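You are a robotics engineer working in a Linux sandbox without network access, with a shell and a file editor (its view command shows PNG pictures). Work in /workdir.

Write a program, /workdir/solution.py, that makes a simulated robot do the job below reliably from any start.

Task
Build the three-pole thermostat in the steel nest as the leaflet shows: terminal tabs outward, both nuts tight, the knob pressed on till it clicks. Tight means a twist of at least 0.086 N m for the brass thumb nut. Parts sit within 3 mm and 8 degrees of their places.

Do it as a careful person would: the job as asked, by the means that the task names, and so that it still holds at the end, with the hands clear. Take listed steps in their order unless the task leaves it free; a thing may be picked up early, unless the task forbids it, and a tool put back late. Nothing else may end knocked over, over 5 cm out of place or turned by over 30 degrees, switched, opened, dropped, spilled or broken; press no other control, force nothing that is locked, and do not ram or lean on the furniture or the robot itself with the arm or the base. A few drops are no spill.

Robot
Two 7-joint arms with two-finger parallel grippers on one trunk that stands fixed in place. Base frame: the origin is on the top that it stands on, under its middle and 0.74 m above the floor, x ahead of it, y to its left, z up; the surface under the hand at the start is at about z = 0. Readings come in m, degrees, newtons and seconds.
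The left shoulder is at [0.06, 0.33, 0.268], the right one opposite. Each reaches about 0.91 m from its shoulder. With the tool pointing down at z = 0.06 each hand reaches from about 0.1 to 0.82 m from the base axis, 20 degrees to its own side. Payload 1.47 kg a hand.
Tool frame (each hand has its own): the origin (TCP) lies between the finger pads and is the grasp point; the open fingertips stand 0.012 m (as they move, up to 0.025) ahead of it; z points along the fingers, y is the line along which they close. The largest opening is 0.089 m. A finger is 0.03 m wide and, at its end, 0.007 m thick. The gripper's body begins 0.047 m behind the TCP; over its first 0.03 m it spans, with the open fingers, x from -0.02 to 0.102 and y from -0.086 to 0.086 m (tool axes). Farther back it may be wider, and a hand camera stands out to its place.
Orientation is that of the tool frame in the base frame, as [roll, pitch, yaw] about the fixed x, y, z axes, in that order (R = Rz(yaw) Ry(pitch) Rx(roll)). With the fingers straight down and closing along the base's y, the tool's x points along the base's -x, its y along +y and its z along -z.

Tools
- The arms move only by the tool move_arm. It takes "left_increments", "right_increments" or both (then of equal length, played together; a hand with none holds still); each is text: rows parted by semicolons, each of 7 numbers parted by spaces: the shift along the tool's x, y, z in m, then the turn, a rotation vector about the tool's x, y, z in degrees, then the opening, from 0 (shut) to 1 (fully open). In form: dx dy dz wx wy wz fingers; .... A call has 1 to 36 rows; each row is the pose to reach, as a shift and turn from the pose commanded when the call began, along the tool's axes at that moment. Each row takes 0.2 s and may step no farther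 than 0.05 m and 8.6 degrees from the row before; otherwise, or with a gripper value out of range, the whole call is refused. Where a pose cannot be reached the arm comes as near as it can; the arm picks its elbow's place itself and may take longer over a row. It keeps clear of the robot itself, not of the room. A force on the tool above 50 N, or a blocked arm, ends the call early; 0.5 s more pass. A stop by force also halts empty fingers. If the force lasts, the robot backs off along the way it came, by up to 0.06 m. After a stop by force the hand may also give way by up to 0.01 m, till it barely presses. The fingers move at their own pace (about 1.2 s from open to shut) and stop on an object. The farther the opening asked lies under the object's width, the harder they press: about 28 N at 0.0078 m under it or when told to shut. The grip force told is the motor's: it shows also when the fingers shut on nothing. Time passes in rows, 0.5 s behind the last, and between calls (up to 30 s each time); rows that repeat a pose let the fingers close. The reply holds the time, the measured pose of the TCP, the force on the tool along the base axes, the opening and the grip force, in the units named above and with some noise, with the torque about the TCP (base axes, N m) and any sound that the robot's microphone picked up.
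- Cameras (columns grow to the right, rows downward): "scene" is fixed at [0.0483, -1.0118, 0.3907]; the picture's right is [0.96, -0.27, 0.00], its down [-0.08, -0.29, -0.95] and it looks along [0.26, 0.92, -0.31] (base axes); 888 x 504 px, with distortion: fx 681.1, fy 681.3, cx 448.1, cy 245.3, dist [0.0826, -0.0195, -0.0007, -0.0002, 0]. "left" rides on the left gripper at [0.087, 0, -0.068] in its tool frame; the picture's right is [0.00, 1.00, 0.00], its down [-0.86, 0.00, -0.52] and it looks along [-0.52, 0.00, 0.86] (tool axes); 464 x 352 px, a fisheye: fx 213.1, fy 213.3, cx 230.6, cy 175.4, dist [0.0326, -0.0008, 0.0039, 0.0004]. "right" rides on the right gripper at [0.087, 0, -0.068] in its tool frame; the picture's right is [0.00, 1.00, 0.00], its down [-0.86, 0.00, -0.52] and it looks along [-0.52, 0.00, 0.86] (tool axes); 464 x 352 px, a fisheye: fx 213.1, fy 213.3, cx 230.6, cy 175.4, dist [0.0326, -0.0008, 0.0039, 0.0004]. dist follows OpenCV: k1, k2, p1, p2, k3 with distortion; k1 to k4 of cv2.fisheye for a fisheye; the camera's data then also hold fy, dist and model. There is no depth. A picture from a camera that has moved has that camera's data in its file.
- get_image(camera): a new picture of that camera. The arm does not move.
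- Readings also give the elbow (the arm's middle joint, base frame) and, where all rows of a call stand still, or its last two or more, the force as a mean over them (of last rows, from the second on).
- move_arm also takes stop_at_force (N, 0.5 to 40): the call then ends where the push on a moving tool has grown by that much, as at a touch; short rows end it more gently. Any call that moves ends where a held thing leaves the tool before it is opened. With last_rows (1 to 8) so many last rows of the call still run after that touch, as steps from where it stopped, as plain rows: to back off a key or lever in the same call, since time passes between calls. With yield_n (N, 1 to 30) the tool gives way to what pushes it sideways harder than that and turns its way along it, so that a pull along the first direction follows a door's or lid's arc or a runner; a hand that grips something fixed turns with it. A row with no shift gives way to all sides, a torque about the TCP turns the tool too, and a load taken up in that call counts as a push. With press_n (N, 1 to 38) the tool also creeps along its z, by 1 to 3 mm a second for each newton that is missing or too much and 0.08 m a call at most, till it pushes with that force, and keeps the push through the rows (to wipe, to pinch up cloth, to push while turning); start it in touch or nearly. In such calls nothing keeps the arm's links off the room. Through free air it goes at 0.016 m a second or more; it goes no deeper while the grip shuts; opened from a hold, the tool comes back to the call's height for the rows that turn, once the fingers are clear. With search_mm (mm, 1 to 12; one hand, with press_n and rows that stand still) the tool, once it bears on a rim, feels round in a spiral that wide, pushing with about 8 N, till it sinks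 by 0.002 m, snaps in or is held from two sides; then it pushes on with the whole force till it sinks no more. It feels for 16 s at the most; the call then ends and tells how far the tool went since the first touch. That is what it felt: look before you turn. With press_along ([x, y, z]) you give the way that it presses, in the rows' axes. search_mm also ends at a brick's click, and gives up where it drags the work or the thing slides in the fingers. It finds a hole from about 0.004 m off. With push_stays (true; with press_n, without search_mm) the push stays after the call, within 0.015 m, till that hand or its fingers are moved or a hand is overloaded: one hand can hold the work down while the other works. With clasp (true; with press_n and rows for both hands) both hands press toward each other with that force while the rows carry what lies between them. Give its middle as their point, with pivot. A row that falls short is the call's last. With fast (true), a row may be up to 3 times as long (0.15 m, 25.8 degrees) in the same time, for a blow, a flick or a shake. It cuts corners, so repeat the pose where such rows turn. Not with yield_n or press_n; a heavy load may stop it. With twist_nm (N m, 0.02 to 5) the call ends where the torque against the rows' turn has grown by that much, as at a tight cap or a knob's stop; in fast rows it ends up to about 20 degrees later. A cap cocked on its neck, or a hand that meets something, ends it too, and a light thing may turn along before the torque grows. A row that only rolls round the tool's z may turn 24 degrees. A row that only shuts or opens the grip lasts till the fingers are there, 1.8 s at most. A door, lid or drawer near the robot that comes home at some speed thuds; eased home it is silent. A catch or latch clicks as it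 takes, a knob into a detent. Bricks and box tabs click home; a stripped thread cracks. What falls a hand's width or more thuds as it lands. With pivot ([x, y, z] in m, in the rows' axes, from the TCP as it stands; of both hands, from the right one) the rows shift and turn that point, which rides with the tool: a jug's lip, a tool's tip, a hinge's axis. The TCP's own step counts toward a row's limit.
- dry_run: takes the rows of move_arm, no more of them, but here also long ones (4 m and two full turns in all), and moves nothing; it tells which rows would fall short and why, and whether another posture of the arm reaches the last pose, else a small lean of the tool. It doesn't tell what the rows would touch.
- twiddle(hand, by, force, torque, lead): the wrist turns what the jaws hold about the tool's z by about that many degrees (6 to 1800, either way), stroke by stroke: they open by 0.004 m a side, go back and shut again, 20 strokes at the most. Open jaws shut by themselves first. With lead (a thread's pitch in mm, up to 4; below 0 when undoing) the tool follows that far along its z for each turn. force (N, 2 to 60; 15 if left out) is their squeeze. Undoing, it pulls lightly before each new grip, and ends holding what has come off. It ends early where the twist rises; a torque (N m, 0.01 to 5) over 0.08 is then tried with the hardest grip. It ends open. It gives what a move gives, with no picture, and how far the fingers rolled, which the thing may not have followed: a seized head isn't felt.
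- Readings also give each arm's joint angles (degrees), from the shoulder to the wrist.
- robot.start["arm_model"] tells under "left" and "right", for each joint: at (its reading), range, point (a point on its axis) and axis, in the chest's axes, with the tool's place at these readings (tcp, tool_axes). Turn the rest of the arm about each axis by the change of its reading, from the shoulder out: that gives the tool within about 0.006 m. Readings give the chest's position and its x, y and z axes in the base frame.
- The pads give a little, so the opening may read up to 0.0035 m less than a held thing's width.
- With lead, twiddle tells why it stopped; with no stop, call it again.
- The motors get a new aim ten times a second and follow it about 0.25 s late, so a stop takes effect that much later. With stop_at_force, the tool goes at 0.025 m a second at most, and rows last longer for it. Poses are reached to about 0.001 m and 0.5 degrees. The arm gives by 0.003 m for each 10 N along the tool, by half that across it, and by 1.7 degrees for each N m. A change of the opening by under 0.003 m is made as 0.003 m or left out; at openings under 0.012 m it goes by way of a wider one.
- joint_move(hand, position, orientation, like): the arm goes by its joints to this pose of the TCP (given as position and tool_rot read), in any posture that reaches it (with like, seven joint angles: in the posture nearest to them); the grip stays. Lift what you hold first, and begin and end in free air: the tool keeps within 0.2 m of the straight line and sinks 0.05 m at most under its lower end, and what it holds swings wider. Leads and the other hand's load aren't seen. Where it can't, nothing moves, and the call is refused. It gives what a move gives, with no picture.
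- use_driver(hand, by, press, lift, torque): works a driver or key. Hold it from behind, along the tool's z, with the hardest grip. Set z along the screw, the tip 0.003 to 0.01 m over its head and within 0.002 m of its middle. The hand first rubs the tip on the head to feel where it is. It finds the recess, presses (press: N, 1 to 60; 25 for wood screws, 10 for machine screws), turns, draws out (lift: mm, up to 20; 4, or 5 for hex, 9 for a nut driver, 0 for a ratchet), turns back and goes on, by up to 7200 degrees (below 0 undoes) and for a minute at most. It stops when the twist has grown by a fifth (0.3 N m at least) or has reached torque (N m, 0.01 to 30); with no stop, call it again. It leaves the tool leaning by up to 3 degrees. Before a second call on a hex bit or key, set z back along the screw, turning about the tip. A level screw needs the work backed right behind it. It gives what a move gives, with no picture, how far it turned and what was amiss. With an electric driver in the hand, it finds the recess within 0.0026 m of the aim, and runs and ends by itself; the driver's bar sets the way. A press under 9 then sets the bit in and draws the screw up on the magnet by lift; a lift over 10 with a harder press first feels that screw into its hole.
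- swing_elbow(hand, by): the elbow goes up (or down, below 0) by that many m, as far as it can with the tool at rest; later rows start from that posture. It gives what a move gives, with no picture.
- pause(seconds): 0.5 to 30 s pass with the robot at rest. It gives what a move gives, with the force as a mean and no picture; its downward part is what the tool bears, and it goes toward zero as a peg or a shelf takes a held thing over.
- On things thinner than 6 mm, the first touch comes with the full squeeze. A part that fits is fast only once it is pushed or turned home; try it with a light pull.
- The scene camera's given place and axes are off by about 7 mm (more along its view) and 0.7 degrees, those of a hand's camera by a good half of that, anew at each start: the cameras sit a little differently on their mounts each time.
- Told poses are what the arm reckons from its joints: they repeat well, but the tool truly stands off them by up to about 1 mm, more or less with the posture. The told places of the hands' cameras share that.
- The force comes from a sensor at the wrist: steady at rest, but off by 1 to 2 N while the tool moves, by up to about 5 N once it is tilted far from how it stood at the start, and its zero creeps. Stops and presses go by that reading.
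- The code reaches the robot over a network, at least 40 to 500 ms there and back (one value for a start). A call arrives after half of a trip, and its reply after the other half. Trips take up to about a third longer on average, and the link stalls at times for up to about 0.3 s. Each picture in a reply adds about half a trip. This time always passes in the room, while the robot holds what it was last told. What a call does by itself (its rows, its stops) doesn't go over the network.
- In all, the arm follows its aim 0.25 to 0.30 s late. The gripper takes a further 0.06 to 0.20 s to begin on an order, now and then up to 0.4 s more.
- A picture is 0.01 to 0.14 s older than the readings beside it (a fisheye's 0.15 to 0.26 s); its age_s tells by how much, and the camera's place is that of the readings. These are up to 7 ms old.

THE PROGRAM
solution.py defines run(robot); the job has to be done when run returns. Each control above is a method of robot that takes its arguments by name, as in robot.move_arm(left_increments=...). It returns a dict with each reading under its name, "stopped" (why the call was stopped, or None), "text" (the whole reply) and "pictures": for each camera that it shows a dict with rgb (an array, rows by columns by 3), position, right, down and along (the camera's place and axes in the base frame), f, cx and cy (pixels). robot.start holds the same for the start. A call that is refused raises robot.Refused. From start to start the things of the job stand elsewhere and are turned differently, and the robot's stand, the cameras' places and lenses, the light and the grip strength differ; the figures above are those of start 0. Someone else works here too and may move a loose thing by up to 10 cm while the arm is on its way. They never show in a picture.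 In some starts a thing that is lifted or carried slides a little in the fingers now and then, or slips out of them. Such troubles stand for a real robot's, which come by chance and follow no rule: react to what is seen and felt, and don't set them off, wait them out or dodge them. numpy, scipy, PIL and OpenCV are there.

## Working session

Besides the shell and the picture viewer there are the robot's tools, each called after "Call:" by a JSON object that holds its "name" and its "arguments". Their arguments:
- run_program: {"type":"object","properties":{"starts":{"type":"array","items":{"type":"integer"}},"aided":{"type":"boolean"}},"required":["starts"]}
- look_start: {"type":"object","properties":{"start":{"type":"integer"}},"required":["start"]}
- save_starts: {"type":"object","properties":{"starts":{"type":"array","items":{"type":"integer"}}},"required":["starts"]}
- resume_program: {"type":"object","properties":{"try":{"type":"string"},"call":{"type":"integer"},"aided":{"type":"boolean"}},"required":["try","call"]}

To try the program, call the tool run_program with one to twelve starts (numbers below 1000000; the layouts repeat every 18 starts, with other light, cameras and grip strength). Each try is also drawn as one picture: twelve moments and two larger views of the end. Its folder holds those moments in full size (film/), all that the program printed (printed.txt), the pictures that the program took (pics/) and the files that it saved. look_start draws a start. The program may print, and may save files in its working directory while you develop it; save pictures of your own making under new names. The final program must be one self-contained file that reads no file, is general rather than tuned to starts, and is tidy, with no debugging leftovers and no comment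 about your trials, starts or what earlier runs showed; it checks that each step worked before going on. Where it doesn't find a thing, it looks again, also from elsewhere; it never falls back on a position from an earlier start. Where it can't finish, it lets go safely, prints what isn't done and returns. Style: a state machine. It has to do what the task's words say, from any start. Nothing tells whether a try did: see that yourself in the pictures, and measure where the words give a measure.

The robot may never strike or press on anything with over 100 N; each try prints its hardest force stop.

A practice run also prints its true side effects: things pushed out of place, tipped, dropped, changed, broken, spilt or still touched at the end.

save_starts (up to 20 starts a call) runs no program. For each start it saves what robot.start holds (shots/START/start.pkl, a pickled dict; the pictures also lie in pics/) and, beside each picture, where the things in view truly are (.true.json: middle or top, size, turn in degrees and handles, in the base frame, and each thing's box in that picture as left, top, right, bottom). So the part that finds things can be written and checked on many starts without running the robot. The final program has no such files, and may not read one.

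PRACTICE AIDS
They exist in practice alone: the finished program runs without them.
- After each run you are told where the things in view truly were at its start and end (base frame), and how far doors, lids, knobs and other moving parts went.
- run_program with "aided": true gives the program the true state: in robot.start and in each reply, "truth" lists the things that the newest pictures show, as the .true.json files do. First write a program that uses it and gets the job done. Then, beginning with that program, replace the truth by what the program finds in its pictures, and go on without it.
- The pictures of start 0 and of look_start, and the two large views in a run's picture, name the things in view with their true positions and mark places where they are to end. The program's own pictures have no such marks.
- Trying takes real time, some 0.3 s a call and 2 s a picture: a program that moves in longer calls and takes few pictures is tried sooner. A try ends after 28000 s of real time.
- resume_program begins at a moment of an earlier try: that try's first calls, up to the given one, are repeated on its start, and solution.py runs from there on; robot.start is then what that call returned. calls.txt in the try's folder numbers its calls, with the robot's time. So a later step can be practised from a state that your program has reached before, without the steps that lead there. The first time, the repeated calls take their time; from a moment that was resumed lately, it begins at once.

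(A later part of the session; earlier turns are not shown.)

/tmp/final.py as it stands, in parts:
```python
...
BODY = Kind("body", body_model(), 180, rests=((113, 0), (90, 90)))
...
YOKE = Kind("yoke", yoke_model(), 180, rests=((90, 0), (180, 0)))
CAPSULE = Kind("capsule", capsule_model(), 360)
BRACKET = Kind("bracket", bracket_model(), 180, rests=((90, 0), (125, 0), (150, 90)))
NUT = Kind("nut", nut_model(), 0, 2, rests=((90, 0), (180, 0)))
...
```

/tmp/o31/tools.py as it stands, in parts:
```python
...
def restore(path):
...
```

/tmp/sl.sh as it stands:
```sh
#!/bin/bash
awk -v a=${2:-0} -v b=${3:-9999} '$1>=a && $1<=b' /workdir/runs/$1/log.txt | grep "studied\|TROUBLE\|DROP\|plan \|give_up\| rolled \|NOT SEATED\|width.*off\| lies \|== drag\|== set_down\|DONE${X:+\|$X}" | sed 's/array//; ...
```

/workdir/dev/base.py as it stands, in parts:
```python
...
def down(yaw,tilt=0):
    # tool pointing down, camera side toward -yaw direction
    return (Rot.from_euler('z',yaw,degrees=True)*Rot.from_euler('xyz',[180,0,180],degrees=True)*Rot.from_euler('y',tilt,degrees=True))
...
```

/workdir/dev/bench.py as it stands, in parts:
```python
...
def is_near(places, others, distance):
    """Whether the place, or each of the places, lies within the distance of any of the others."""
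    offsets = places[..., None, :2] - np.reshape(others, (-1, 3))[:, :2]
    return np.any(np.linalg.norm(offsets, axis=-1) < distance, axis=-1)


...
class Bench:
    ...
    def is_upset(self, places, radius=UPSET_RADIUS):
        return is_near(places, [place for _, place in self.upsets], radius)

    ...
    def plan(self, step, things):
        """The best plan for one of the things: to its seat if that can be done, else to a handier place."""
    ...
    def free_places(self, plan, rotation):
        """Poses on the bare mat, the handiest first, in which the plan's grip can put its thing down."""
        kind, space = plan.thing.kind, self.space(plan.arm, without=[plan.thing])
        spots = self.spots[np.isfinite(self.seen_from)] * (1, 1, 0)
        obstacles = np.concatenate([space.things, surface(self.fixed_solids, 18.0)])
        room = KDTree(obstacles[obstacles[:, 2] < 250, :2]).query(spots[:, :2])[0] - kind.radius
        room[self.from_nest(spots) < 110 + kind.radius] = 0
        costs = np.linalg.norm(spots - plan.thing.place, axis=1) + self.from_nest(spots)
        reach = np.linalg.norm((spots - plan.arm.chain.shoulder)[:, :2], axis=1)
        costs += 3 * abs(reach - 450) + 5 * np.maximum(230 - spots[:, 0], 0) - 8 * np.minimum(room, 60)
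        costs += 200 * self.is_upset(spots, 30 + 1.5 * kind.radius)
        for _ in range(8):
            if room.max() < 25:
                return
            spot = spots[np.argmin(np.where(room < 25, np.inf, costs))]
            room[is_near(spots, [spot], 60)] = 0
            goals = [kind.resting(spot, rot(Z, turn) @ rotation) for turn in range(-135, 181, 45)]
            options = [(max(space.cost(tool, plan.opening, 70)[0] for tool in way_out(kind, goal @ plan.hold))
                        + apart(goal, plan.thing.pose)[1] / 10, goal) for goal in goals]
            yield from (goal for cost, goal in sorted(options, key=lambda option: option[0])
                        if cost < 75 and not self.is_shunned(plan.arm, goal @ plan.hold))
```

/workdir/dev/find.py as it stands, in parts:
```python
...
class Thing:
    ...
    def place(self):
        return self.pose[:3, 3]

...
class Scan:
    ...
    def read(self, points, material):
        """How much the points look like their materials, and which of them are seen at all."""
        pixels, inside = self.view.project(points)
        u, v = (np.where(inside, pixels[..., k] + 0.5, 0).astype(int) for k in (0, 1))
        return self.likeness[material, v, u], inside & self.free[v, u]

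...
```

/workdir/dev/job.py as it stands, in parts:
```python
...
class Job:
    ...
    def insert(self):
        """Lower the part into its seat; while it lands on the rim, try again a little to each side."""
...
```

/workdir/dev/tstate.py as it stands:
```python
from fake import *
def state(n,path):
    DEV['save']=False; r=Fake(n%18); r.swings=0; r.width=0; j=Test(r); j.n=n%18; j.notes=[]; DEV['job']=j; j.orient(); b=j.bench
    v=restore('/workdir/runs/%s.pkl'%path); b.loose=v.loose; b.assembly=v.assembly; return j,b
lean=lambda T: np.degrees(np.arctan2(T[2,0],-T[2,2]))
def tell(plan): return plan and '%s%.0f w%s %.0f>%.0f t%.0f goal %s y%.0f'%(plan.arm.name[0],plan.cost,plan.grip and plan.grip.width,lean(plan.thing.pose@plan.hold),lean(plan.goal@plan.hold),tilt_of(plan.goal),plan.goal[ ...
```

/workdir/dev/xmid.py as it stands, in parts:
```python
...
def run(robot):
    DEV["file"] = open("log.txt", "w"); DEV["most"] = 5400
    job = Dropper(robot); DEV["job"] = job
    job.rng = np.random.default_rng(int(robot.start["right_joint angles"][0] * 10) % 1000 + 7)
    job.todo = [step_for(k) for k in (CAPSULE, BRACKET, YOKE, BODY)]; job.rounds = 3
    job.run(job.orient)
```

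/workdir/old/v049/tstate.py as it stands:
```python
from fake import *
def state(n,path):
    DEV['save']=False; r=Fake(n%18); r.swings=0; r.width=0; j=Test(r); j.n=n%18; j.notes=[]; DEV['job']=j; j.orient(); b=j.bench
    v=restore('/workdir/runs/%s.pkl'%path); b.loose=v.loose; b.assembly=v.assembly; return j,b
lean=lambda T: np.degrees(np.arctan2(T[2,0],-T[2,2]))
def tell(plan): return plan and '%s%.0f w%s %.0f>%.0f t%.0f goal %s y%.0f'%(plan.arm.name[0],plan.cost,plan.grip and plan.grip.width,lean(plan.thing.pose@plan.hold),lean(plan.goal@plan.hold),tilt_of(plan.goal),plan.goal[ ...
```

View /tmp/a.png

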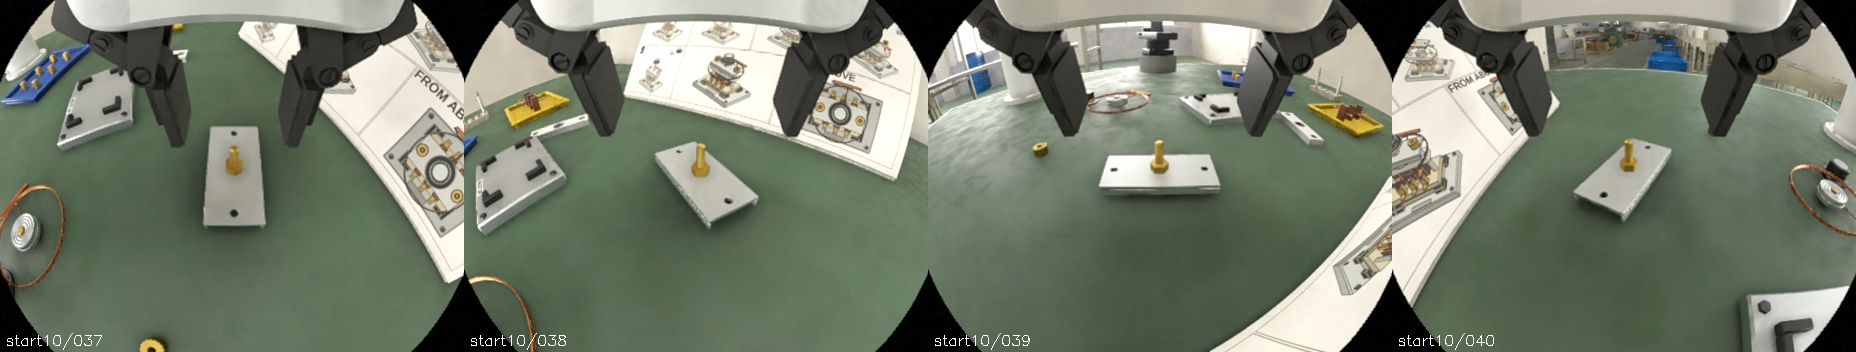

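```bash
cd /workdir/dev; cat > /tmp/t9.py <<'E'
import sys; sys.path.insert(0,'/workdir/dev')
from tstate import *
for p in sorted(glob.glob('/workdir/runs/053_start10/0[0-3]*.pkl')):
    v=restore(p)
    print(p.split('/')[-1][:-4],[(x['name'][-7:],(np.array(x['centre'])*1000).round().astype(int).tolist()) for x in v.truth or [] if 'nut' in x['name'] or 'bracket' in x['name']], '| known', [t.place.round().astype(int).tolist() for t in v.loose if t.kind is NUT])
E
OMP_NUM_THREADS=1 python /tmp/t9.py | tr -d "'" | cut -c1-220;  W=170 /tmp/sl.sh 053_start10 150 204
```

```text
001_calibrate [(bracket, [267, -444, 16]), (umb nut, [363, -259, 5]), (umb nut, [447, -159, 5])] | known []
002_calibrate [(bracket, [267, -444, 16]), (umb nut, [363, -259, 5]), (umb nut, [447, -159, 5])] | known [[362, -260, 0], [445, -160, 0]]
003_calibrate [(bracket, [267, -444, 16]), (umb nut, [363, -259, 5]), (umb nut, [447, -159, 5])] | known [[362, -260, 0], [445, -160, 0]]
004_calibrate [(bracket, [267, -444, 16]), (umb nut, [363, -259, 5]), (umb nut, [447, -159, 5])] | known [[362, -260, 0], [445, -160, 0]]
005_calibrate [(bracket, [267, -444, 16]), (umb nut, [363, -259, 5]), (umb nut, [447, -159, 5])] | known [[362, -259, 0], [445, -159, 0]]
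006_calibrate [(bracket, [267, -444, 16]), (umb nut, [363, -259, 5]), (umb nut, [447, -159, 5])] | known [[362, -259, 0], [445, -159, 0]]
007_calibrate [(bracket, [267, -444, 16]), (umb nut, [363, -259, 5]), (umb nut, [447, -159, 5])] | known [[362, -259, 0], [445, -159, 0]]
008_calibrate [(bracket, [267, -444, 16]), (umb nut, [363, -259, 5]), (umb nut, [447, -159, 5])] | known [[362, -259, 0], [445, -159, 0]]
009_approach [(bracket, [267, -444, 16]), (umb nut, [363, -259, 5]), (umb nut, [447, -159, 5])] | known [[364, -260, 0], [448, -159, 0], [377, -113, 0]]
010_survey [(bracket, [267, -444, 16]), (umb nut, [363, -259, 5]), (umb nut, [447, -159, 5])] | known [[364, -259, 0], [447, -159, 0]]
011_approach [(bracket, [267, -444, 16]), (umb nut, [363, -259, 5]), (umb nut, [447, -159, 5])] | known [[364, -259, 0], [447, -159, 0]]
012_inspect [(bracket, [267, -444, 16]), (umb nut, [363, -259, 5]), (umb nut, [447, -159, 5])] | known [[447, -159, 0], [363, -259, 0]]
013_inspect [(bracket, [267, -444, 16]), (umb nut, [363, -259, 5]), (umb nut, [447, -159, 5])] | known [[363, -259, 0], [448, -159, 0]]
014_inspect [(bracket, [267, -444, 16]), (umb nut, [363, -259, 5]), (umb nut, [447, -159, 5])] | known [[448, -159, 0], [362, -259, 0]]
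015_approach [(bracket, [267, -444, 16]), (umb nut, [363, -259, 5]), (umb nut, [447, -159, 5])] | known [[448, -159, 0], [362, -259, 0]]
016_survey [(bracket, [267, -444, 16]), (umb nut, [363, -259, 5]), (umb nut, [447, -159, 5])] | known [[448, -159, 0], [363, -259, 0]]
017_approach [(bracket, [267, -444, 16]), (umb nut, [363, -259, 5]), (umb nut, [447, -159, 5])] | known [[448, -159, 0], [363, -259, 0]]
018_inspect [(bracket, [267, -444, 16]), (umb nut, [363, -259, 5]), (umb nut, [447, -159, 5])] | known [[448, -159, 0], [363, -259, 0]]
019_inspect [(bracket, [267, -444, 16]), (umb nut, [363, -259, 5]), (umb nut, [447, -159, 5])] | known [[448, -159, 0], [364, -258, 0]]
020_inspect [(bracket, [267, -444, 16]), (umb nut, [363, -259, 5]), (umb nut, [447, -159, 5])] | known [[448, -159, 0], [364, -258, 0]]
021_approach [(bracket, [267, -444, 16]), (umb nut, [363, -259, 5]), (umb nut, [447, -159, 5])] | known [[448, -159, 0], [364, -258, 0]]
022_survey [(bracket, [267, -444, 16]), (umb nut, [363, -259, 5]), (umb nut, [447, -159, 5])] | known [[448, -159, 0], [364, -259, 0]]
023_inspect [(bracket, [267, -444, 16]), (umb nut, [363, -259, 5]), (umb nut, [447, -159, 5])] | known [[448, -159, 0], [364, -259, 0]]
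024_inspect [(bracket, [267, -444, 16]), (umb nut, [363, -259, 5]), (umb nut, [447, -159, 5])] | known [[448, -159, 0], [364, -259, 0]]
025_inspect [(bracket, [267, -444, 16]), (umb nut, [363, -259, 5]), (umb nut, [447, -159, 5])] | known [[448, -159, 0], [364, -259, 0]]
026_approach [(bracket, [267, -444, 16]), (umb nut, [363, -259, 5]), (umb nut, [447, -159, 5])] | known [[448, -159, 0], [362, -258, 0]]
027_approach [(bracket, [267, -444, 16]), (umb nut, [363, -259, 5]), (umb nut, [447, -159, 5])] | known [[448, -159, 0], [364, -259, 0]]
028_approach [(bracket, [451, -356, 16]), (umb nut, [363, -259, 5]), (umb nut, [447, -159, 5])] | known [[448, -159, 0], [364, -259, 0]]
029_survey [(bracket, [436, -285, 16]), (umb nut, [363, -259, 5]), (umb nut, [447, -159, 5])] | known [[448, -159, 0], [363, -258, 0]]
030_approach [(bracket, [436, -285, 16]), (umb nut, [363, -259, 5]), (umb nut, [447, -159, 5])] | known [[448, -159, 0], [363, -258, 0]]
031_survey [(bracket, [428, -189, 21]), (umb nut, [363, -259, 5]), (umb nut, [447, -154, 5])] | known [[363, -258, 0], [447, -159, 0]]
032_approach [(bracket, [428, -189, 21]), (umb nut, [363, -259, 5]), (umb nut, [447, -154, 5])] | known [[363, -258, 0]]
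033_inspect [(bracket, [428, -189, 21]), (umb nut, [363, -259, 5]), (umb nut, [447, -154, 5])] | known [[363, -258, 0]]
034_inspect [(bracket, [428, -189, 21]), (umb nut, [363, -259, 5]), (umb nut, [447, -154, 5])] | known [[363, -258, 0]]
035_inspect [(bracket, [428, -189, 21]), (umb nut, [363, -259, 5]), (umb nut, [447, -154, 5])] | known [[362, -258, 0]]
036_approach [(bracket, [428, -189, 21]), (umb nut, [363, -259, 5]), (umb nut, [447, -154, 5])] | known [[363, -260, 0]]
037_approach [(bracket, [450, -155, 21]), (umb nut, [363, -259, 5]), (umb nut, [447, -154, 5])] | known [[363, -260, 0]]
038_inspect [(bracket, [450, -155, 21]), (umb nut, [363, -259, 5]), (umb nut, [447, -154, 5])] | known [[363, -260, 0]]
039_inspect [(bracket, [450, -155, 21]), (umb nut, [363, -259, 5]), (umb nut, [447, -154, 5])] | known [[363, -260, 0]]
151 == set_down bracket
153 ~ move_arm {'stop_at_force': 5} z 40.8 F [0.2, 0.1, 0.4] w 5.7 ['head pan, tilt: [3.1, 63.5]', "stopped in row 14 (right hand): the force on the tool changed by as mu
154 plan right brac(451,-356,53|1.00) (40, 2, 0.0, -0.0) 54 cost 8.8 180 [330.4 0.0 68.0 0. 0. 90.0] leans 0.0 -0.00
161 width 39.90
161 DONE bracket {'choose': 2, 'approach': 2, 'grasp': 2, 'carry': 2, 'set_down': 1}
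163 DROPPING bracket mid [ 438.4 -280.1 142.7]
169 plan right brac(436,-283,42|0.98) (40, 2, 0.0, -0.0) 54 cost 4.9 180 [330.4 0.0 68.0 0. 0. 90.0] leans 0.0 -0.00
175 width 39.90
175 DONE bracket {'recover': 1, 'survey': 1, 'choose': 1, 'approach': 1, 'grasp': 1, 'carry': 1}
177 DROPPING bracket mid [ 426.4 -205.1 158.2]
183 plan right brac(427,-187,25|0.87) (40, 2, 0.0, -0.0) 54 cost 8.0 180 [330.4 0.0 68.0 0. 0. 90.0] leans -0.0 -0.00
194 studied [ 425.7 -186.4 0. ] 3 ('brac(426,-185,26|0.83)', 15.0
194 plan right brac*(426,-185,26|0.83) (39.6) 48.6 cost 54.6 None [ 449.4 -155.7 0.1 0.1 -0.1 70.8] leans 0.0 0.00
197 lies [-0.4 -0.2 0. 0. -0. -0.1] 0.9 240
201 width 39.90
204 == set_down bracket
```

```bash
cd /workdir/dev; grep -n "not free" ../runs/053_start3/log.txt ../runs/053_start5/log.txt | cut -c1-120; n=$(grep "not free" ../runs/053_start3/log.txt | head -1 | awk '{print $1}'); W=190 /tmp/sl.sh 053_start3 $((n-28)) $((n+45))
```

```text
../runs/053_start3/log.txt:189: 160  430.9 TROUBLE the place for the bracket is not free
../runs/053_start3/log.txt:196: 166  441.7 TROUBLE the place for the bracket is not free
../runs/053_start3/log.txt:209: 177  473.0 TROUBLE the place for the bracket is not free
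../runs/053_start3/log.txt:221: 188  502.5 TROUBLE the place for the bracket is not free
../runs/053_start3/log.txt:229: 198  522.6 TROUBLE the place for the bracket is not free
../runs/053_start5/log.txt:990: 701 2432.7 TROUBLE the place for the bracket is not free
../runs/053_start5/log.txt:997: 707 2444.1 TROUBLE the place for the bracket is not free
132 DROPPING bracket mid [247.1 -1.7 117.2]
146 studied [251.9 16.5 -1. ] 3 ('brac(248,19,27|0.87)', 128.0
146 plan right brac*(248,19,27|0.87) (86.0) 88.9 cost 124.7 None [237.4 93.0 9.2 25.1 -15.3 -61.7] leans -30.0 70.00
148 lies [ 0.0 -0.4 -0. 0. 0. -0.0] 0.6 116
152 width 86.00
158 == set_down bracket
160 ~ move_arm {'stop_at_force': 5} z 31.7 F [-0.2, -1.1, -0.4] w 86.0 ["stopped in row 5 (right hand): the force on the tool changed by as much as was asked; the commanded pose now lies on 
160 TROUBLE the place for the bracket is not free
164 == set_down bracket
166 ~ move_arm {'stop_at_force': 5} z 32.0 F [-0.2, -0.8, 2.1] w 86.0 ["stopped in row 4 (right hand): the force on the tool changed by as much as was asked; the commanded pose now lies on t
166 TROUBLE the place for the bracket is not free
175 == set_down bracket
177 ~ move_arm {'stop_at_force': 5} z 30.2 F [-0.7, -0.6, 0.3] w 86.0 ["stopped in row 6 (right hand): the force on the tool changed by as much as was asked; the commanded pose now lies on t
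177 TROUBLE the place for the bracket is not free
186 == set_down bracket
188 ~ move_arm {'stop_at_force': 5} z 29.8 F [0.7, -0.6, 0.1] w 86.0 ["stopped in row 7 (right hand): the force on the tool changed by as much as was asked; the commanded pose now lies on th
188 TROUBLE the place for the bracket is not free
196 == set_down bracket
198 ~ move_arm {'stop_at_force': 5} z 30.0 F [-1.3, -1.2, 0.4] w 86.0 ["stopped in row 6 (right hand): the force on the tool changed by as much as was asked; the commanded pose now lies on t
198 TROUBLE the place for the bracket is not free
199 == set_down bracket
201 ~ move_arm {'stop_at_force': 5} z 30.2 F [-1.3, -0.6, 0.5] w 86.0 ["stopped in row 6 (right hand): the force on the tool changed by as much as was asked; the commanded pose now lies on t
202 plan left brac(195,-182,-18|1.00) (6, 16, 0.0, 0.0) 20 cost 65.8 None [515.0 330.3 0. 0. 0. -18.0] leans 0.0 0.00
```

```bash
cd /workdir/dev; python - <<'E'
s=open('bench.py').read()
old="""        costs += 200 * self.is_upset(spots, 30 + 1.5 * kind.radius)
"""
new="""        costs += 200 * self.is_upset(spots, 30 + 1.5 * kind.radius)
        costs += 600 * plan.thing.fallen * is_near(spots, [plan.thing.place], 2 * kind.radius)
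"""
assert old in s
s=s.replace(old,new)
old='''        """Poses on the bare mat, the handiest first, in which the plan's grip can put its thing down."""
'''
new='''        """Poses on the bare mat, the handiest first, in which the plan's grip can put its thing down.
        A fallen thing may hide another, so its own place comes last."""
'''
assert old in s
s=s.replace(old,new)
open('bench.py','w').write(s)
s=open('xmid.py').read()
s=s.replace("(CAPSULE, BRACKET, YOKE, BODY)","(CAPSULE, BRACKET)")
open('xmid.py','w').write(s)
E
OMP_NUM_THREADS=1 PLAN=1 python tstudy.py 053 10/194 10/219 1/127 2>&1 | cut -c1-220; python build.py exp xmid
```

```text
1 127 025 [229, -126, 0] NEW [(caps, [229, -127, 7], 173, 0.85)] PLAN l196 w32.1 -30>70 t73 goal [570. 283.] y-165 4s
10 194 033 [426, -186, 0] NEW [(brac, [427, -187, 12], 15, 0.83)] PLAN r60 w39.6 -0>-0 t0 goal [ 490. -275.] y26 5s
10 219 038 [451, -153, 0] NEW [(brac, [450, -155, 12], 0, 0.88)] PLAN r36 w39.6 0>0 t0 goal [ 490. -275.] y71 7s
```

Call:
{"name": "run_program", "arguments": {"starts": [1,5,10,12], "aided": true}}

```text
start 1: the program ran to its end; ended at 635 s after 214 calls; force stops 0; side effects: none; picture: runs/054_start1/film.png
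truly, at the start (base frame, m): ceramic switch body middle [0.42, 0.32, 0.036], turned 54.0 degrees; brass terminal middle [0.183, 0.194, 0.013], turned -78.0 degrees; brass terminal middle [0.195, 0.151, 0.013], turned -73.0 degrees; brass terminal middle [0.207, 0.108, 0.013], turned -68.0 degrees; brass terminal middle [0.227, 0.206, 0.013], turned -78.0 degrees; brass terminal middle [0.239, 0.163, 0.013], turned -73.0 degrees; brass terminal middle [0.251, 0.121, 0.013], turned -68.0 degrees; contact bridge middle [0.384, 0.157, 0.02], turned -75.0 degrees; contact bridge middle [0.394, 0.114, 0.02], turned -79.0 degrees; contact bridge middle [0.403, 0.071, 0.02], turned -83.0 degrees; pusher yoke middle [0.387, -0.336, 0.005], turned -133.0 degrees; sensor capsule middle [0.159, -0.082, 0.008], turned -39.0 degrees; spindle bracket middle [0.38, -0.23, 0.016], turned 155.0 degrees; brass thumb nut middle [0.264, -0.116, 0.005], turned 66.0 degrees; brass thumb nut middle [0.182, -0.259, 0.005], turned 15.0 degrees; dial knob middle [0.353, -0.135, 0.01], turned -6.0 degrees
truly, at the end (base frame, m): ceramic switch body middle [0.42, 0.32, 0.036], turned 54.0 degrees; brass terminal middle [0.183, 0.194, 0.013], turned -78.0 degrees; brass terminal middle [0.195, 0.151, 0.013], turned -73.0 degrees; brass terminal middle [0.207, 0.108, 0.013], turned -68.0 degrees; brass terminal middle [0.227, 0.206, 0.013], turned -78.0 degrees; brass terminal middle [0.239, 0.163, 0.013], turned -73.0 degrees; brass terminal middle [0.251, 0.121, 0.013], turned -68.0 degrees; contact bridge middle [0.384, 0.157, 0.02], turned -75.0 degrees; contact bridge middle [0.394, 0.114, 0.02], turned -79.0 degrees; contact bridge middle [0.403, 0.071, 0.02], turned -83.0 degrees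; pusher yoke middle [0.387, -0.336, 0.005], turned -133.0 degrees; sensor capsule middle [0.146, -0.067, 0.008], turned 2.0 degrees; spindle bracket middle [0.365, -0.192, 0.017], turned 139.0 degrees; brass thumb nut middle [0.264, -0.116, 0.005], turned 66.0 degrees; brass thumb nut middle [0.182, -0.259, 0.005], turned 15.0 degrees; dial knob middle [0.353, -0.135, 0.01], turned -6.0 degrees
carry: stopped in row 6 (left hand): the held thing left the tool; the commanded pose is now the measured one
stress test over

start 5: the program ran to its end; ended at 2854 s after 870 calls; force stops 0; side effects: none; picture: runs/054_start5/film.png
truly, at the start (base frame, m): ceramic switch body middle [0.157, -0.187, 0.036], turned 30.0 degrees; brass terminal middle [0.267, -0.093, 0.013], turned 1.0 degrees; brass terminal middle [0.311, -0.089, 0.013], turned 6.0 degrees; brass terminal middle [0.356, -0.085, 0.013], turned 11.0 degrees; brass terminal middle [0.263, -0.047, 0.013], turned 1.0 degrees; brass terminal middle [0.307, -0.043, 0.013], turned 6.0 degrees; brass terminal middle [0.351, -0.039, 0.013], turned 11.0 degrees; contact bridge middle [0.249, 0.144, 0.02], turned 30.0 degrees; contact bridge middle [0.288, 0.165, 0.02], turned 26.0 degrees; contact bridge middle [0.327, 0.185, 0.02], turned 22.0 degrees; pusher yoke middle [0.455, 0.124, 0.005], turned 65.0 degrees; sensor capsule middle [0.54, -0.114, 0.008], turned -56.0 degrees; spindle bracket middle [0.79, 0.02, 0.016], turned 52.0 degrees; brass thumb nut middle [0.79, -0.087, 0.005], turned -128.0 degrees; brass thumb nut middle [0.599, 0.034, 0.005], turned -89.0 degrees; dial knob middle [0.697, -0.135, 0.01], turned -13.0 degrees
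truly, at the end (base frame, m): ceramic switch body middle [0.157, -0.187, 0.036], turned 30.0 degrees; brass terminal middle [0.267, -0.093, 0.013], turned 1.0 degrees; brass terminal middle [0.311, -0.089, 0.013], turned 6.0 degrees; brass terminal middle [0.356, -0.085, 0.013], turned 11.0 degrees; brass terminal middle [0.263, -0.047, 0.013], turned 1.0 degrees; brass terminal middle [0.307, -0.043, 0.013], turned 6.0 degrees; brass terminal middle [0.351, -0.039, 0.013], turned 11.0 degrees; contact bridge middle [0.249, 0.144, 0.02], turned 30.0 degrees; contact bridge middle [0.288, 0.165, 0.02], turned 26.0 degrees; contact bridge middle [0.327, 0.185, 0.02], turned 22.0 degrees; pusher yoke middle [0.455, 0.124, 0.005], turned 65.0 degrees; sensor capsule middle [0.485, -0.213, 0.008], turned 13.0 degrees; spindle bracket middle [0.485, -0.335, 0.011], turned 63.0 degrees; brass thumb nut middle [0.79, -0.087, 0.005], turned -128.0 degrees; brass thumb nut middle [0.599, 0.034, 0.005], turned -89.0 degrees; dial knob middle [0.697, -0.135, 0.01], turned -13.0 degrees
carry: the right hand does not get there
carry: the right hand does not get there
carry: the right hand does not get there
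carry: the right hand does not get there
carry: the right hand does not get there
gave up on capsule
search: no free way for the left hand
gave up on bracket
stress test over

start 10: the program ran to its end; ended at 1836 s after 512 calls; force stops 0; side effects: none; picture: runs/054_start10/film.png
truly, at the start (base frame, m): ceramic switch body middle [0.261, 0.398, 0.036], turned 5.0 degrees; brass terminal middle [0.187, 0.227, 0.013], turned -124.0 degrees; brass terminal middle [0.164, 0.189, 0.013], turned -119.0 degrees; brass terminal middle [0.142, 0.15, 0.013], turned -114.0 degrees; brass terminal middle [0.226, 0.204, 0.013], turned -124.0 degrees; brass terminal middle [0.204, 0.165, 0.013], turned -119.0 degrees; brass terminal middle [0.182, 0.127, 0.013], turned -114.0 degrees; contact bridge middle [0.406, 0.295, 0.02], turned -86.0 degrees; contact bridge middle [0.406, 0.251, 0.02], turned -90.0 degrees; contact bridge middle [0.407, 0.207, 0.02], turned -94.0 degrees; pusher yoke middle [0.411, 0.066, 0.005], turned 161.0 degrees; sensor capsule middle [0.346, -0.15, 0.008], turned -18.0 degrees; spindle bracket middle [0.267, -0.444, 0.016], turned 98.0 degrees; brass thumb nut middle [0.363, -0.259, 0.005], turned -142.0 degrees; brass thumb nut middle [0.447, -0.159, 0.005], turned -44.0 degrees; dial knob middle [0.214, -0.201, 0.01], turned 20.0 degrees
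truly, at the end (base frame, m): ceramic switch body middle [0.261, 0.398, 0.036], turned 5.0 degrees; brass terminal middle [0.187, 0.227, 0.013], turned -124.0 degrees; brass terminal middle [0.164, 0.189, 0.013], turned -119.0 degrees; brass terminal middle [0.142, 0.15, 0.013], turned -114.0 degrees; brass terminal middle [0.226, 0.204, 0.013], turned -124.0 degrees; brass terminal middle [0.204, 0.165, 0.013], turned -119.0 degrees; brass terminal middle [0.182, 0.127, 0.013], turned -114.0 degrees; contact bridge middle [0.406, 0.295, 0.02], turned -86.0 degrees; contact bridge middle [0.406, 0.251, 0.02], turned -90.0 degrees; contact bridge middle [0.407, 0.207, 0.02], turned -94.0 degrees; pusher yoke middle [0.411, 0.066, 0.005], turned 161.0 degrees; sensor capsule middle [0.517, -0.394, 0.008], turned -117.0 degrees; spindle bracket middle [0.409, -0.514, 0.016], turned -145.0 degrees; brass thumb nut middle [0.363, -0.259, 0.005], turned -142.0 degrees; brass thumb nut middle [0.447, -0.159, 0.005], turned -44.0 degrees; dial knob middle [0.214, -0.201, 0.01], turned 20.0 degrees
gave up on capsule
set_down: the place for the bracket is not free
set_down: the place for the bracket is not free
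stress test over

start 12: the program ran to its end; ended at 1467 s after 463 calls; force stops 0; side effects: none; picture: runs/054_start12/film.png
truly, at the start (base frame, m): ceramic switch body middle [0.472, 0.012, 0.036], turned 59.0 degrees; brass terminal middle [0.141, 0.13, 0.013], turned -93.0 degrees; brass terminal middle [0.142, 0.086, 0.013], turned -88.0 degrees; brass terminal middle [0.143, 0.041, 0.013], turned -83.0 degrees; brass terminal middle [0.187, 0.131, 0.013], turned -93.0 degrees; brass terminal middle [0.188, 0.087, 0.013], turned -88.0 degrees; brass terminal middle [0.189, 0.042, 0.013], turned -83.0 degrees; contact bridge middle [0.313, 0.258, 0.02], turned -67.0 degrees; contact bridge middle [0.328, 0.217, 0.02], turned -71.0 degrees; contact bridge middle [0.343, 0.176, 0.02], turned -75.0 degrees; pusher yoke middle [0.419, -0.237, 0.005], turned -173.0 degrees; sensor capsule middle [0.452, -0.126, 0.008], turned -87.0 degrees; spindle bracket middle [0.25, -0.301, 0.016], turned 156.0 degrees; brass thumb nut middle [0.299, -0.134, 0.005], turned 139.0 degrees; brass thumb nut middle [0.062, -0.155, 0.005], turned -123.0 degrees; dial knob middle [0.23, -0.216, 0.01], turned -100.0 degrees
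truly, at the end (base frame, m): ceramic switch body middle [0.472, 0.013, 0.036], turned 59.0 degrees; brass terminal middle [0.141, 0.13, 0.013], turned -93.0 degrees; brass terminal middle [0.142, 0.086, 0.013], turned -88.0 degrees; brass terminal middle [0.143, 0.041, 0.013], turned -83.0 degrees; brass terminal middle [0.187, 0.131, 0.013], turned -93.0 degrees; brass terminal middle [0.188, 0.087, 0.013], turned -88.0 degrees; brass terminal middle [0.189, 0.042, 0.013], turned -83.0 degrees; contact bridge middle [0.313, 0.258, 0.02], turned -67.0 degrees; contact bridge middle [0.328, 0.217, 0.02], turned -71.0 degrees; contact bridge middle [0.343, 0.176, 0.02], turned -75.0 degrees; pusher yoke middle [0.419, -0.234, 0.005], turned -170.0 degrees; sensor capsule middle [0.477, -0.486, 0.008], turned -17.0 degrees; spindle bracket middle [0.165, -0.092, 0.016], turned 115.0 degrees; brass thumb nut middle [0.299, -0.134, 0.005], turned 139.0 degrees; brass thumb nut middle [0.062, -0.155, 0.005], turned -123.0 degrees; dial knob middle [0.229, -0.213, 0.01], turned -98.0 degrees
gave up on capsule
carry: stopped in row 6 (left hand): the held thing left the tool; the commanded pose is now the measured one
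stress test over
```

```bash
cd /workdir/dev; for s in 1 12; do echo "--- $s"; W=150 /tmp/sl.sh 054_start$s 0 $([ $s = 1 ] && echo 170 || echo 330) | grep -v "== set_down\|~ move_arm\| lies "; done
```

```text
--- 1
37 plan left caps(160,-84,-38|0.72) (32.4, 8.5, 0.0, 0.0) 46.4 cost 17.9 0 [331.0 -49.9 56.0 -0. 0. -90.0] leans 0.0 0.00
45 width 32.30
45 DONE capsule {'orient': 1, 'calibrate': 2, 'choose': 1, 'approach': 1, 'grasp': 1, 'carry': 1}
47 DROPPING capsule mid [167.4 -83.9 106.6]
64 studied [ 160.3 -117.6 -1. ] 3 ('caps(161,-118,-29|0.81)', 1.0
72 studied [ 348.5 -127.7 -1. ] 3 ('yoke(338,-108,175|0.36)', 171.0
72 plan left caps(161,-118,-29|0.81) (32.4, 8.5, 0.0, 0.0) 46.4 cost 23.1 0 [331.0 -49.9 56.0 -0. 0. -90.0] leans 0.0 0.00
79 width 32.30
79 DONE capsule {'recover': 1, 'survey': 1, 'choose': 3, 'inspect': 2, 'approach': 1, 'grasp': 1, 'carry': 1}
81 DROPPING capsule mid [ 164.4 -118.4 123.8]
87 plan left caps(117,-90,-11|0.84) (32.4, 8.5, 0.0, 0.0) 46.4 cost 16.6 0 [331.0 -49.9 56.0 -0. 0. -90.0] leans -0.0 0.00
101 studied [115.7 -89.1 0. ] 3 ('caps(116,-88,-12|0.85)', 1.0
101 plan left caps(115,-88,-12|0.85) (32.4, 8.5, 0.0, 0.0) 46.4 cost 20.3 0 [331.0 -49.9 56.0 -0. 0. -90.0] leans 0.0 0.00
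108 width 32.30
108 DONE capsule {'recover': 1, 'survey': 1, 'choose': 2, 'approach': 2, 'inspect': 1, 'grasp': 1, 'carry': 1}
110 DROPPING capsule mid [131.9 -92.0 131.2 ]
116 plan left caps(148,-69,2|0.85) (32.4, 8.5, 0.0, 0.0) 46.4 cost 13.9 0 [331.0 -49.9 56.0 -0. 0. -90.0] leans 0.0 0.00
128 studied [146.3 -68.9 0. ] 3 ('caps(146,-69,2|0.84)', 1.0
128 plan left caps(146,-69,2|0.84) (32.4, 8.5, 0.0, 0.0) 46.4 cost 20.6 0 [331.0 -49.9 56.0 -0. 0. -90.0] leans 0.0 0.00
135 width 32.30
135 DONE capsule {'recover': 1, 'survey': 1, 'choose': 2, 'approach': 2, 'inspect': 1, 'grasp': 1, 'carry': 1}
141 plan left brac(380,-231,155|0.92) (40, 2, 0.0, -0.0) 54 cost 34.0 180 [331.0 -49.9 68.0 0. 0. 89.9] leans -0.0 0.00
149 width 39.90
149 DONE bracket {'choose': 1, 'approach': 1, 'grasp': 1, 'carry': 1}
151 DROPPING bracket mid [ 380.4 -230.1 96.2]
167 studied [ 349.1 -129.0 -1. ] 3 ('brac(326,-163,-24|0.13)', 143.0
167 plan left brac(373,-222,153|0.94) (40, 2, 0.0, -0.0) 54 cost 34.5 180 [331.0 -49.9 68.0 0. 0. 89.9] leans -0.0 0.00
--- 12
35 plan right caps(450,-126,-87|0.87) (32.4, 8.5, 0.0, 0.0) 46.4 cost 42.9 0 [330.7 -49.6 56.0 -0. 0. -89.8] leans -0.0 -0.00
44 width 32.60
44 DONE capsule {'orient': 1, 'calibrate': 2, 'choose': 1, 'approach': 1, 'grasp': 1, 'carry': 1}
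46 DROPPING capsule mid [ 449.4 -125.6 154.7]
62 studied [409.4 -57.2 -1. ] 3 ('caps(411,-60,37|0.87)', 173.0
62 plan right caps*(411,-60,37|0.87) (32.1) 41.1 cost 198.3 None [ 450.3 -377.6 52.0 -68.8 -31.8 27.6] leans -30.0 70.00
72 width 32.60
83 plan right caps(450,-378,32|1.00) (32.4, 8.5, 0.0, 0.0) 46.4 cost 32.9 0 [330.7 -49.6 56.0 -0. 0. -89.8] leans 0.0 -0.00
99 studied [ 450.3 -377.6 0. ] 3 ('brac(420,-398,-86|0.22)', 58.0
99 plan right caps(435,-299,173|0.64) (32.4, 8.5, 0.0, 0.0) 46.4 cost 23.9 0 [330.7 -49.6 56.0 -0. 0. -89.8] leans 0.0 0.00
111 studied [ 435.3 -299.3 0. ] 3 ('caps(436,-301,-17|0.84)', 173.0
111 plan right caps*(436,-301,-17|0.84) (32.1) 41.1 cost 185.1 None [ 488.9 -498.5 48.6 -71.3 -18.9 24.1] leans 60.0 -40.00
121 width 32.60
131 plan right caps(489,-499,28|1.00) (32.4, 8.5, 0.0, 0.0) 46.4 cost 29.4 0 [330.7 -49.6 56.0 -0. 0. -89.8] leans 0.0 0.00
142 studied [ 467.9 -476.7 0. ] 3 ('caps(469,-478,32|0.88)', 174.0
142 plan right caps*(469,-478,32|0.88) (32.1) 41.1 cost 179.3 None [ 523.7 -379.2 49.2 -72.9 10.7 -11.0] leans -30.0 70.00
149 width 32.60
157 plan right caps(524,-379,-13|1.00) (32.4, 8.5, 0.0, 0.0) 46.4 cost 29.7 0 [330.7 -49.6 56.0 -0. 0. -89.8] leans 0.0 -0.00
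173 studied [ 523.7 -379.2 0. ] 3 ('caps(481,-349,-61|0.87)', 173.0
173 plan right caps*(481,-349,-61|0.87) (32.1) 41.1 cost 185.8 None [ 487.9 -485.5 50.0 -21.5 -98.0 133.8] leans -30.0 70.00
181 width 32.60
189 plan right caps(488,-486,164|1.00) (32.4, 8.5, 0.0, 0.0) 46.4 cost 21.2 0 [330.7 -49.6 56.0 -0. 0. -89.8] leans 0.0 0.00
204 studied [ 487.9 -485.5 0. ] 3 ('brac(458,-507,-35|0.17)', 56.0
204 plan right caps(483,-551,77|0.64) (32.4, 8.5, 0.0, 0.0) 46.4 cost 16.8 0 [330.7 -49.6 56.0 -0. 0. -89.8] leans 0.0 0.00
214 studied [ 483.7 -549.5 0. ] 3 ('caps(483,-550,-100|0.88)', 173.0
214 plan right caps*(483,-550,-100|0.88) (32.1) 41.1 cost 184.8 None [ 487.3 -405.2 50.0 -16.8 -101.4 137.8] leans -30.0 70.00
222 width 31.80
231 plan right caps(487,-405,170|1.00) (32.4, 8.5, 0.0, 0.0) 46.4 cost 21.0 0 [330.7 -49.6 56.0 -0. 0. -89.8] leans 0.0 0.00
247 studied [ 487.3 -405.2 0. ] 3 ('brac(461,-433,-84|0.14)', 59.0
254 plan right caps(497,-470,39|0.77) (32.4, 8.5, 0.0, 0.0) 46.4 cost 25.3 0 [330.7 -49.6 56.0 -0. 0. -89.8] leans 0.0 -0.00
264 studied [ 495.9 -470.0 0. ] 3 ('caps(496,-469,-134|0.86)', 173.0
264 plan right caps*(496,-469,-134|0.86) (32.1) 41.1 cost 181.5 None [ 404.6 -619.3 50.8 -72.8 7.8 0.9] leans -30.0 70.00
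271 width 31.80
280 plan right caps(405,-619,1|1.00) (32.4, 8.5, 0.0, 0.0) 46.4 cost 31.3 0 [330.7 -49.6 56.0 -0. 0. -89.8] leans 0.0 -0.00
295 studied [ 404.6 -619.3 0. ] 3 ('brac(370,-600,-100|0.13)', 125.0
295 plan right caps(492,-553,133|0.63) (32.4, 8.5, 0.0, 0.0) 46.4 cost 26.4 0 [330.7 -49.6 56.0 -0. 0. -89.8] leans 0.0 0.00
308 studied [ 492.4 -552.6 0. ] 3 ('caps(492,-554,-55|0.84)', 173.0
308 plan right caps*(492,-554,-55|0.84) (32.1) 41.1 cost 178.4 None [ 369.6 -497.9 48.3 -70.2 -22.6 30.1] leans 60.0 -40.00
316 width 32.60
324 plan right caps(370,-498,35|1.00) (32.4, 8.5, 0.0, 0.0) 46.4 cost 30.2 0 [330.7 -49.6 56.0 -0. 0. -89.8] leans 0.0 0.00
```

```bash
cd /workdir/dev; awk '$1>=62 && $1<=84' ../runs/054_start12/log.txt | cut -c1-200 | grep -v "yell(\|blue("; sed -n 70,84p ../runs/054_start12/calls.txt | cut -c1-150; for s in 5 10; do echo "--- $s"; W=150 /tmp/sl.sh 054_start$s 0 420 | grep "DROP\|DONE\|give_up\|TROUBLE\|studied.*caps" | cut -c1-100; done
```

```text
  62  131.5       picture 013_inspect wall 128 cpu 29
  62  131.5 studied [409.47 -57.23  -1.  ] 3 ('caps(411,-60,37|0.87)', 173.0, array([409.71, -60.14,   9.17]))
  62  131.5 == choose capsule
  62  131.5 == approach capsule
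  62  131.5 plan right caps*(411,-60,37|0.87) (32.1, 0, 0.0, 0.0) 41.10 cost 198.37 None [ 450.38 -377.69   52.09  -68.85  -31.84   27.64] leans -30.00 70.00
  62  131.5 route right [385. -37.  92.] [409. -61. 128.] [ 42.  -7.   1. 155.  42.   2. 136.]
  63  164.9       q [ 42.   4.   6. 139. -13.  33. -16.]
  64  168.1       q [ 41.   0.   5. 145.   5.  22.  35.]
  65  171.4       q [ 39.  -3.   6. 150.  24.  12.  85.]
  66  174.6       q [ 34.  -6.  10. 154.  43.   3. 135.]
  67  176.1       q [ 42.   6.   7. 144.  99.  -2.  82.]
  68  176.1       picture 014_approach wall 226 cpu 73
  68  176.1 lies [-0.29 -0.22 -0.   -0.    0.    0.47] 0.92 509
  68  176.1 == grasp capsule
  71  181.2       ~ move_arm {'stop_at_force': 9} z 29.0 F [0.5, 0.3, 0.0] w 41.1 []
  72  183.0 width 32.60 tool off [-0.22  0.58 -0.83 -0.04 -0.   -0.06]
  72  183.0 == carry capsule
  72  183.0 route right [408. -61. 164.] [ 460. -386.  152.] [ -55.   58.   49.   80.    2.  116. -135.]
  73  186.4       q [ 29. -14.  12. 154.  32.  11. 144.]
  74  189.9       q [ 28.   5.   1. 134.  31.  40.  65.]
  75  193.1       q [ 12.  20.   2. 115.  30.  69.  -8.]
  76  196.4       q [ -7.  33.   5.  96.  27.  96. -82.]
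  77  199.6       q [ -33.   47.   15.   78.   18.  119. -153.]
  77  199.6 posture off by [ 22. -11. -35.  -1.  16.   4. -18.] (0.3699391739801574, 0.1185488189663137)
  79  203.0 == set_down capsule
  80  205.4       ~ move_arm {'stop_at_force': 6} z 67.0 F [0.2, 0.2, -0.2] w 32.6 []
  81  208.7       ~ move_arm {'stop_at_force': 5} z 52.3 F [-0.1, 0.3, 0.5] w 32.6 ["stopped in row 13 (right hand): the force on the tool changed by as much as was asked; the commanded pose now lies 
  83  211.8 == choose capsule
  83  211.8 == approach capsule
  83  211.8 plan right caps(450,-378,32|1.00) (32.4, 8.5, 0.0, 0.0) 46.40 cost 32.90 0 [330.79 -49.68  56.01  -0.     0.   -89.88] leans 0.00 -0.00
  83  211.8 route right [ 501. -425.  123.] [ 450. -378.  123.] [ -3.  -5.  -4. 142.  -1.  44. -39.]
70 178.7 s move_arm
71 181.2 s move_arm
72 183.0 s move_arm
73 186.4 s move_arm
74 189.9 s move_arm
75 193.1 s move_arm
76 196.4 s move_arm
77 199.6 s move_arm
78 201.2 s joint_move
79 203.0 s move_arm
80 205.4 s move_arm
81 208.7 s move_arm
82 210.3 s move_arm
83 211.8 s move_arm
84 213.6 s move_arm
--- 5
44 DONE capsule {'orient': 1, 'calibrate': 2, 'choose': 1, 'approach': 1, 'grasp': 1, 'carry': 1}
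46 DROPPING capsule mid [ 537.7 -114.7 98.0]
66 DONE capsule {'recover': 1, 'survey': 1, 'choose': 2, 'inspect': 1, 'approach': 1, 'grasp': 1, 'c
68 DROPPING capsule mid [ 500.8 -122.7 148.6]
82 studied [500.5 -20.5 6.7] 3 ('caps(541,-53,8|0.16)', 13.0
95 studied [ 537.2 -109.5 0. ] 3 ('caps(537,-109,-111|0.80)', 1.0
104 DONE capsule {'recover': 1, 'survey': 1, 'choose': 3, 'inspect': 2, 'approach': 2, 'grasp': 1, '
106 DROPPING capsule mid [ 537.2 -108.5 143.6]
132 studied [ 460.9 -129.0 0. ] 3 ('caps(462,-130,45|0.80)', 174.0
170 studied [ 461.4 -129.9 -1. ] 3 ('caps(504,-186,-4|0.81)', 173.0
199 studied [ 472.4 -316.2 0. ] 3 ('caps(473,-317,103|0.87)', 173.0
218 TROUBLE the right hand does not get there
224 TROUBLE the right hand does not get there
238 TROUBLE the right hand does not get there
247 TROUBLE the right hand does not get there
255 TROUBLE the right hand does not get there
303 studied [ 573.9 -361.3 -1. ] 3 ('caps(573,-360,-161|0.87)', 173.0
331 studied [ 468.9 -208.3 0. ] 3 ('caps(471,-208,90|0.86)', 173.0
371 studied [ 492.4 -331.3 0. ] 3 ('caps(478,-379,-95|0.83)', 173.0
414 studied [ 527.3 -286.4 0. ] 3 ('caps(527,-285,-138|0.79)', 173.0
--- 10
43 DONE capsule {'orient': 1, 'calibrate': 2, 'choose': 1, 'approach': 1, 'grasp': 1, 'carry': 1}
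45 DROPPING capsule mid [ 344.6 -151.4 144.0]
68 studied [ 353.9 -213.7 -1. ] 3 ('caps(354,-212,-148|0.87)', 175.0
120 studied [ 411.4 -297.6 -1. ] 3 ('caps(411,-297,3|0.83)', 173.0
169 studied [ 490.3 -416.8 0. ] 3 ('caps(489,-417,-47|0.85)', 174.0
213 studied [ 449.7 -482.0 0. ] 3 ('caps(449,-483,-4|0.86)', 173.0
240 studied [ 459.1 -370.1 0. ] 3 ('caps(461,-370,108|0.86)', 174.0
289 studied [ 517.8 -426.1 0. ] 3 ('caps(517,-427,-29|0.88)', 173.0
319 studied [ 458.9 -558.8 0. ] 3 ('caps(421,-603,135|0.84)', 173.0
363 studied [ 509.3 -396.8 0. ] 3 ('caps(508,-397,-74|0.86)', 174.0
395 == give_up capsule
395 give_up capsule {'recover': 1, 'survey': 1, 'choose': 26, 'inspect': 15, 'approach': 21, 'grasp'
```

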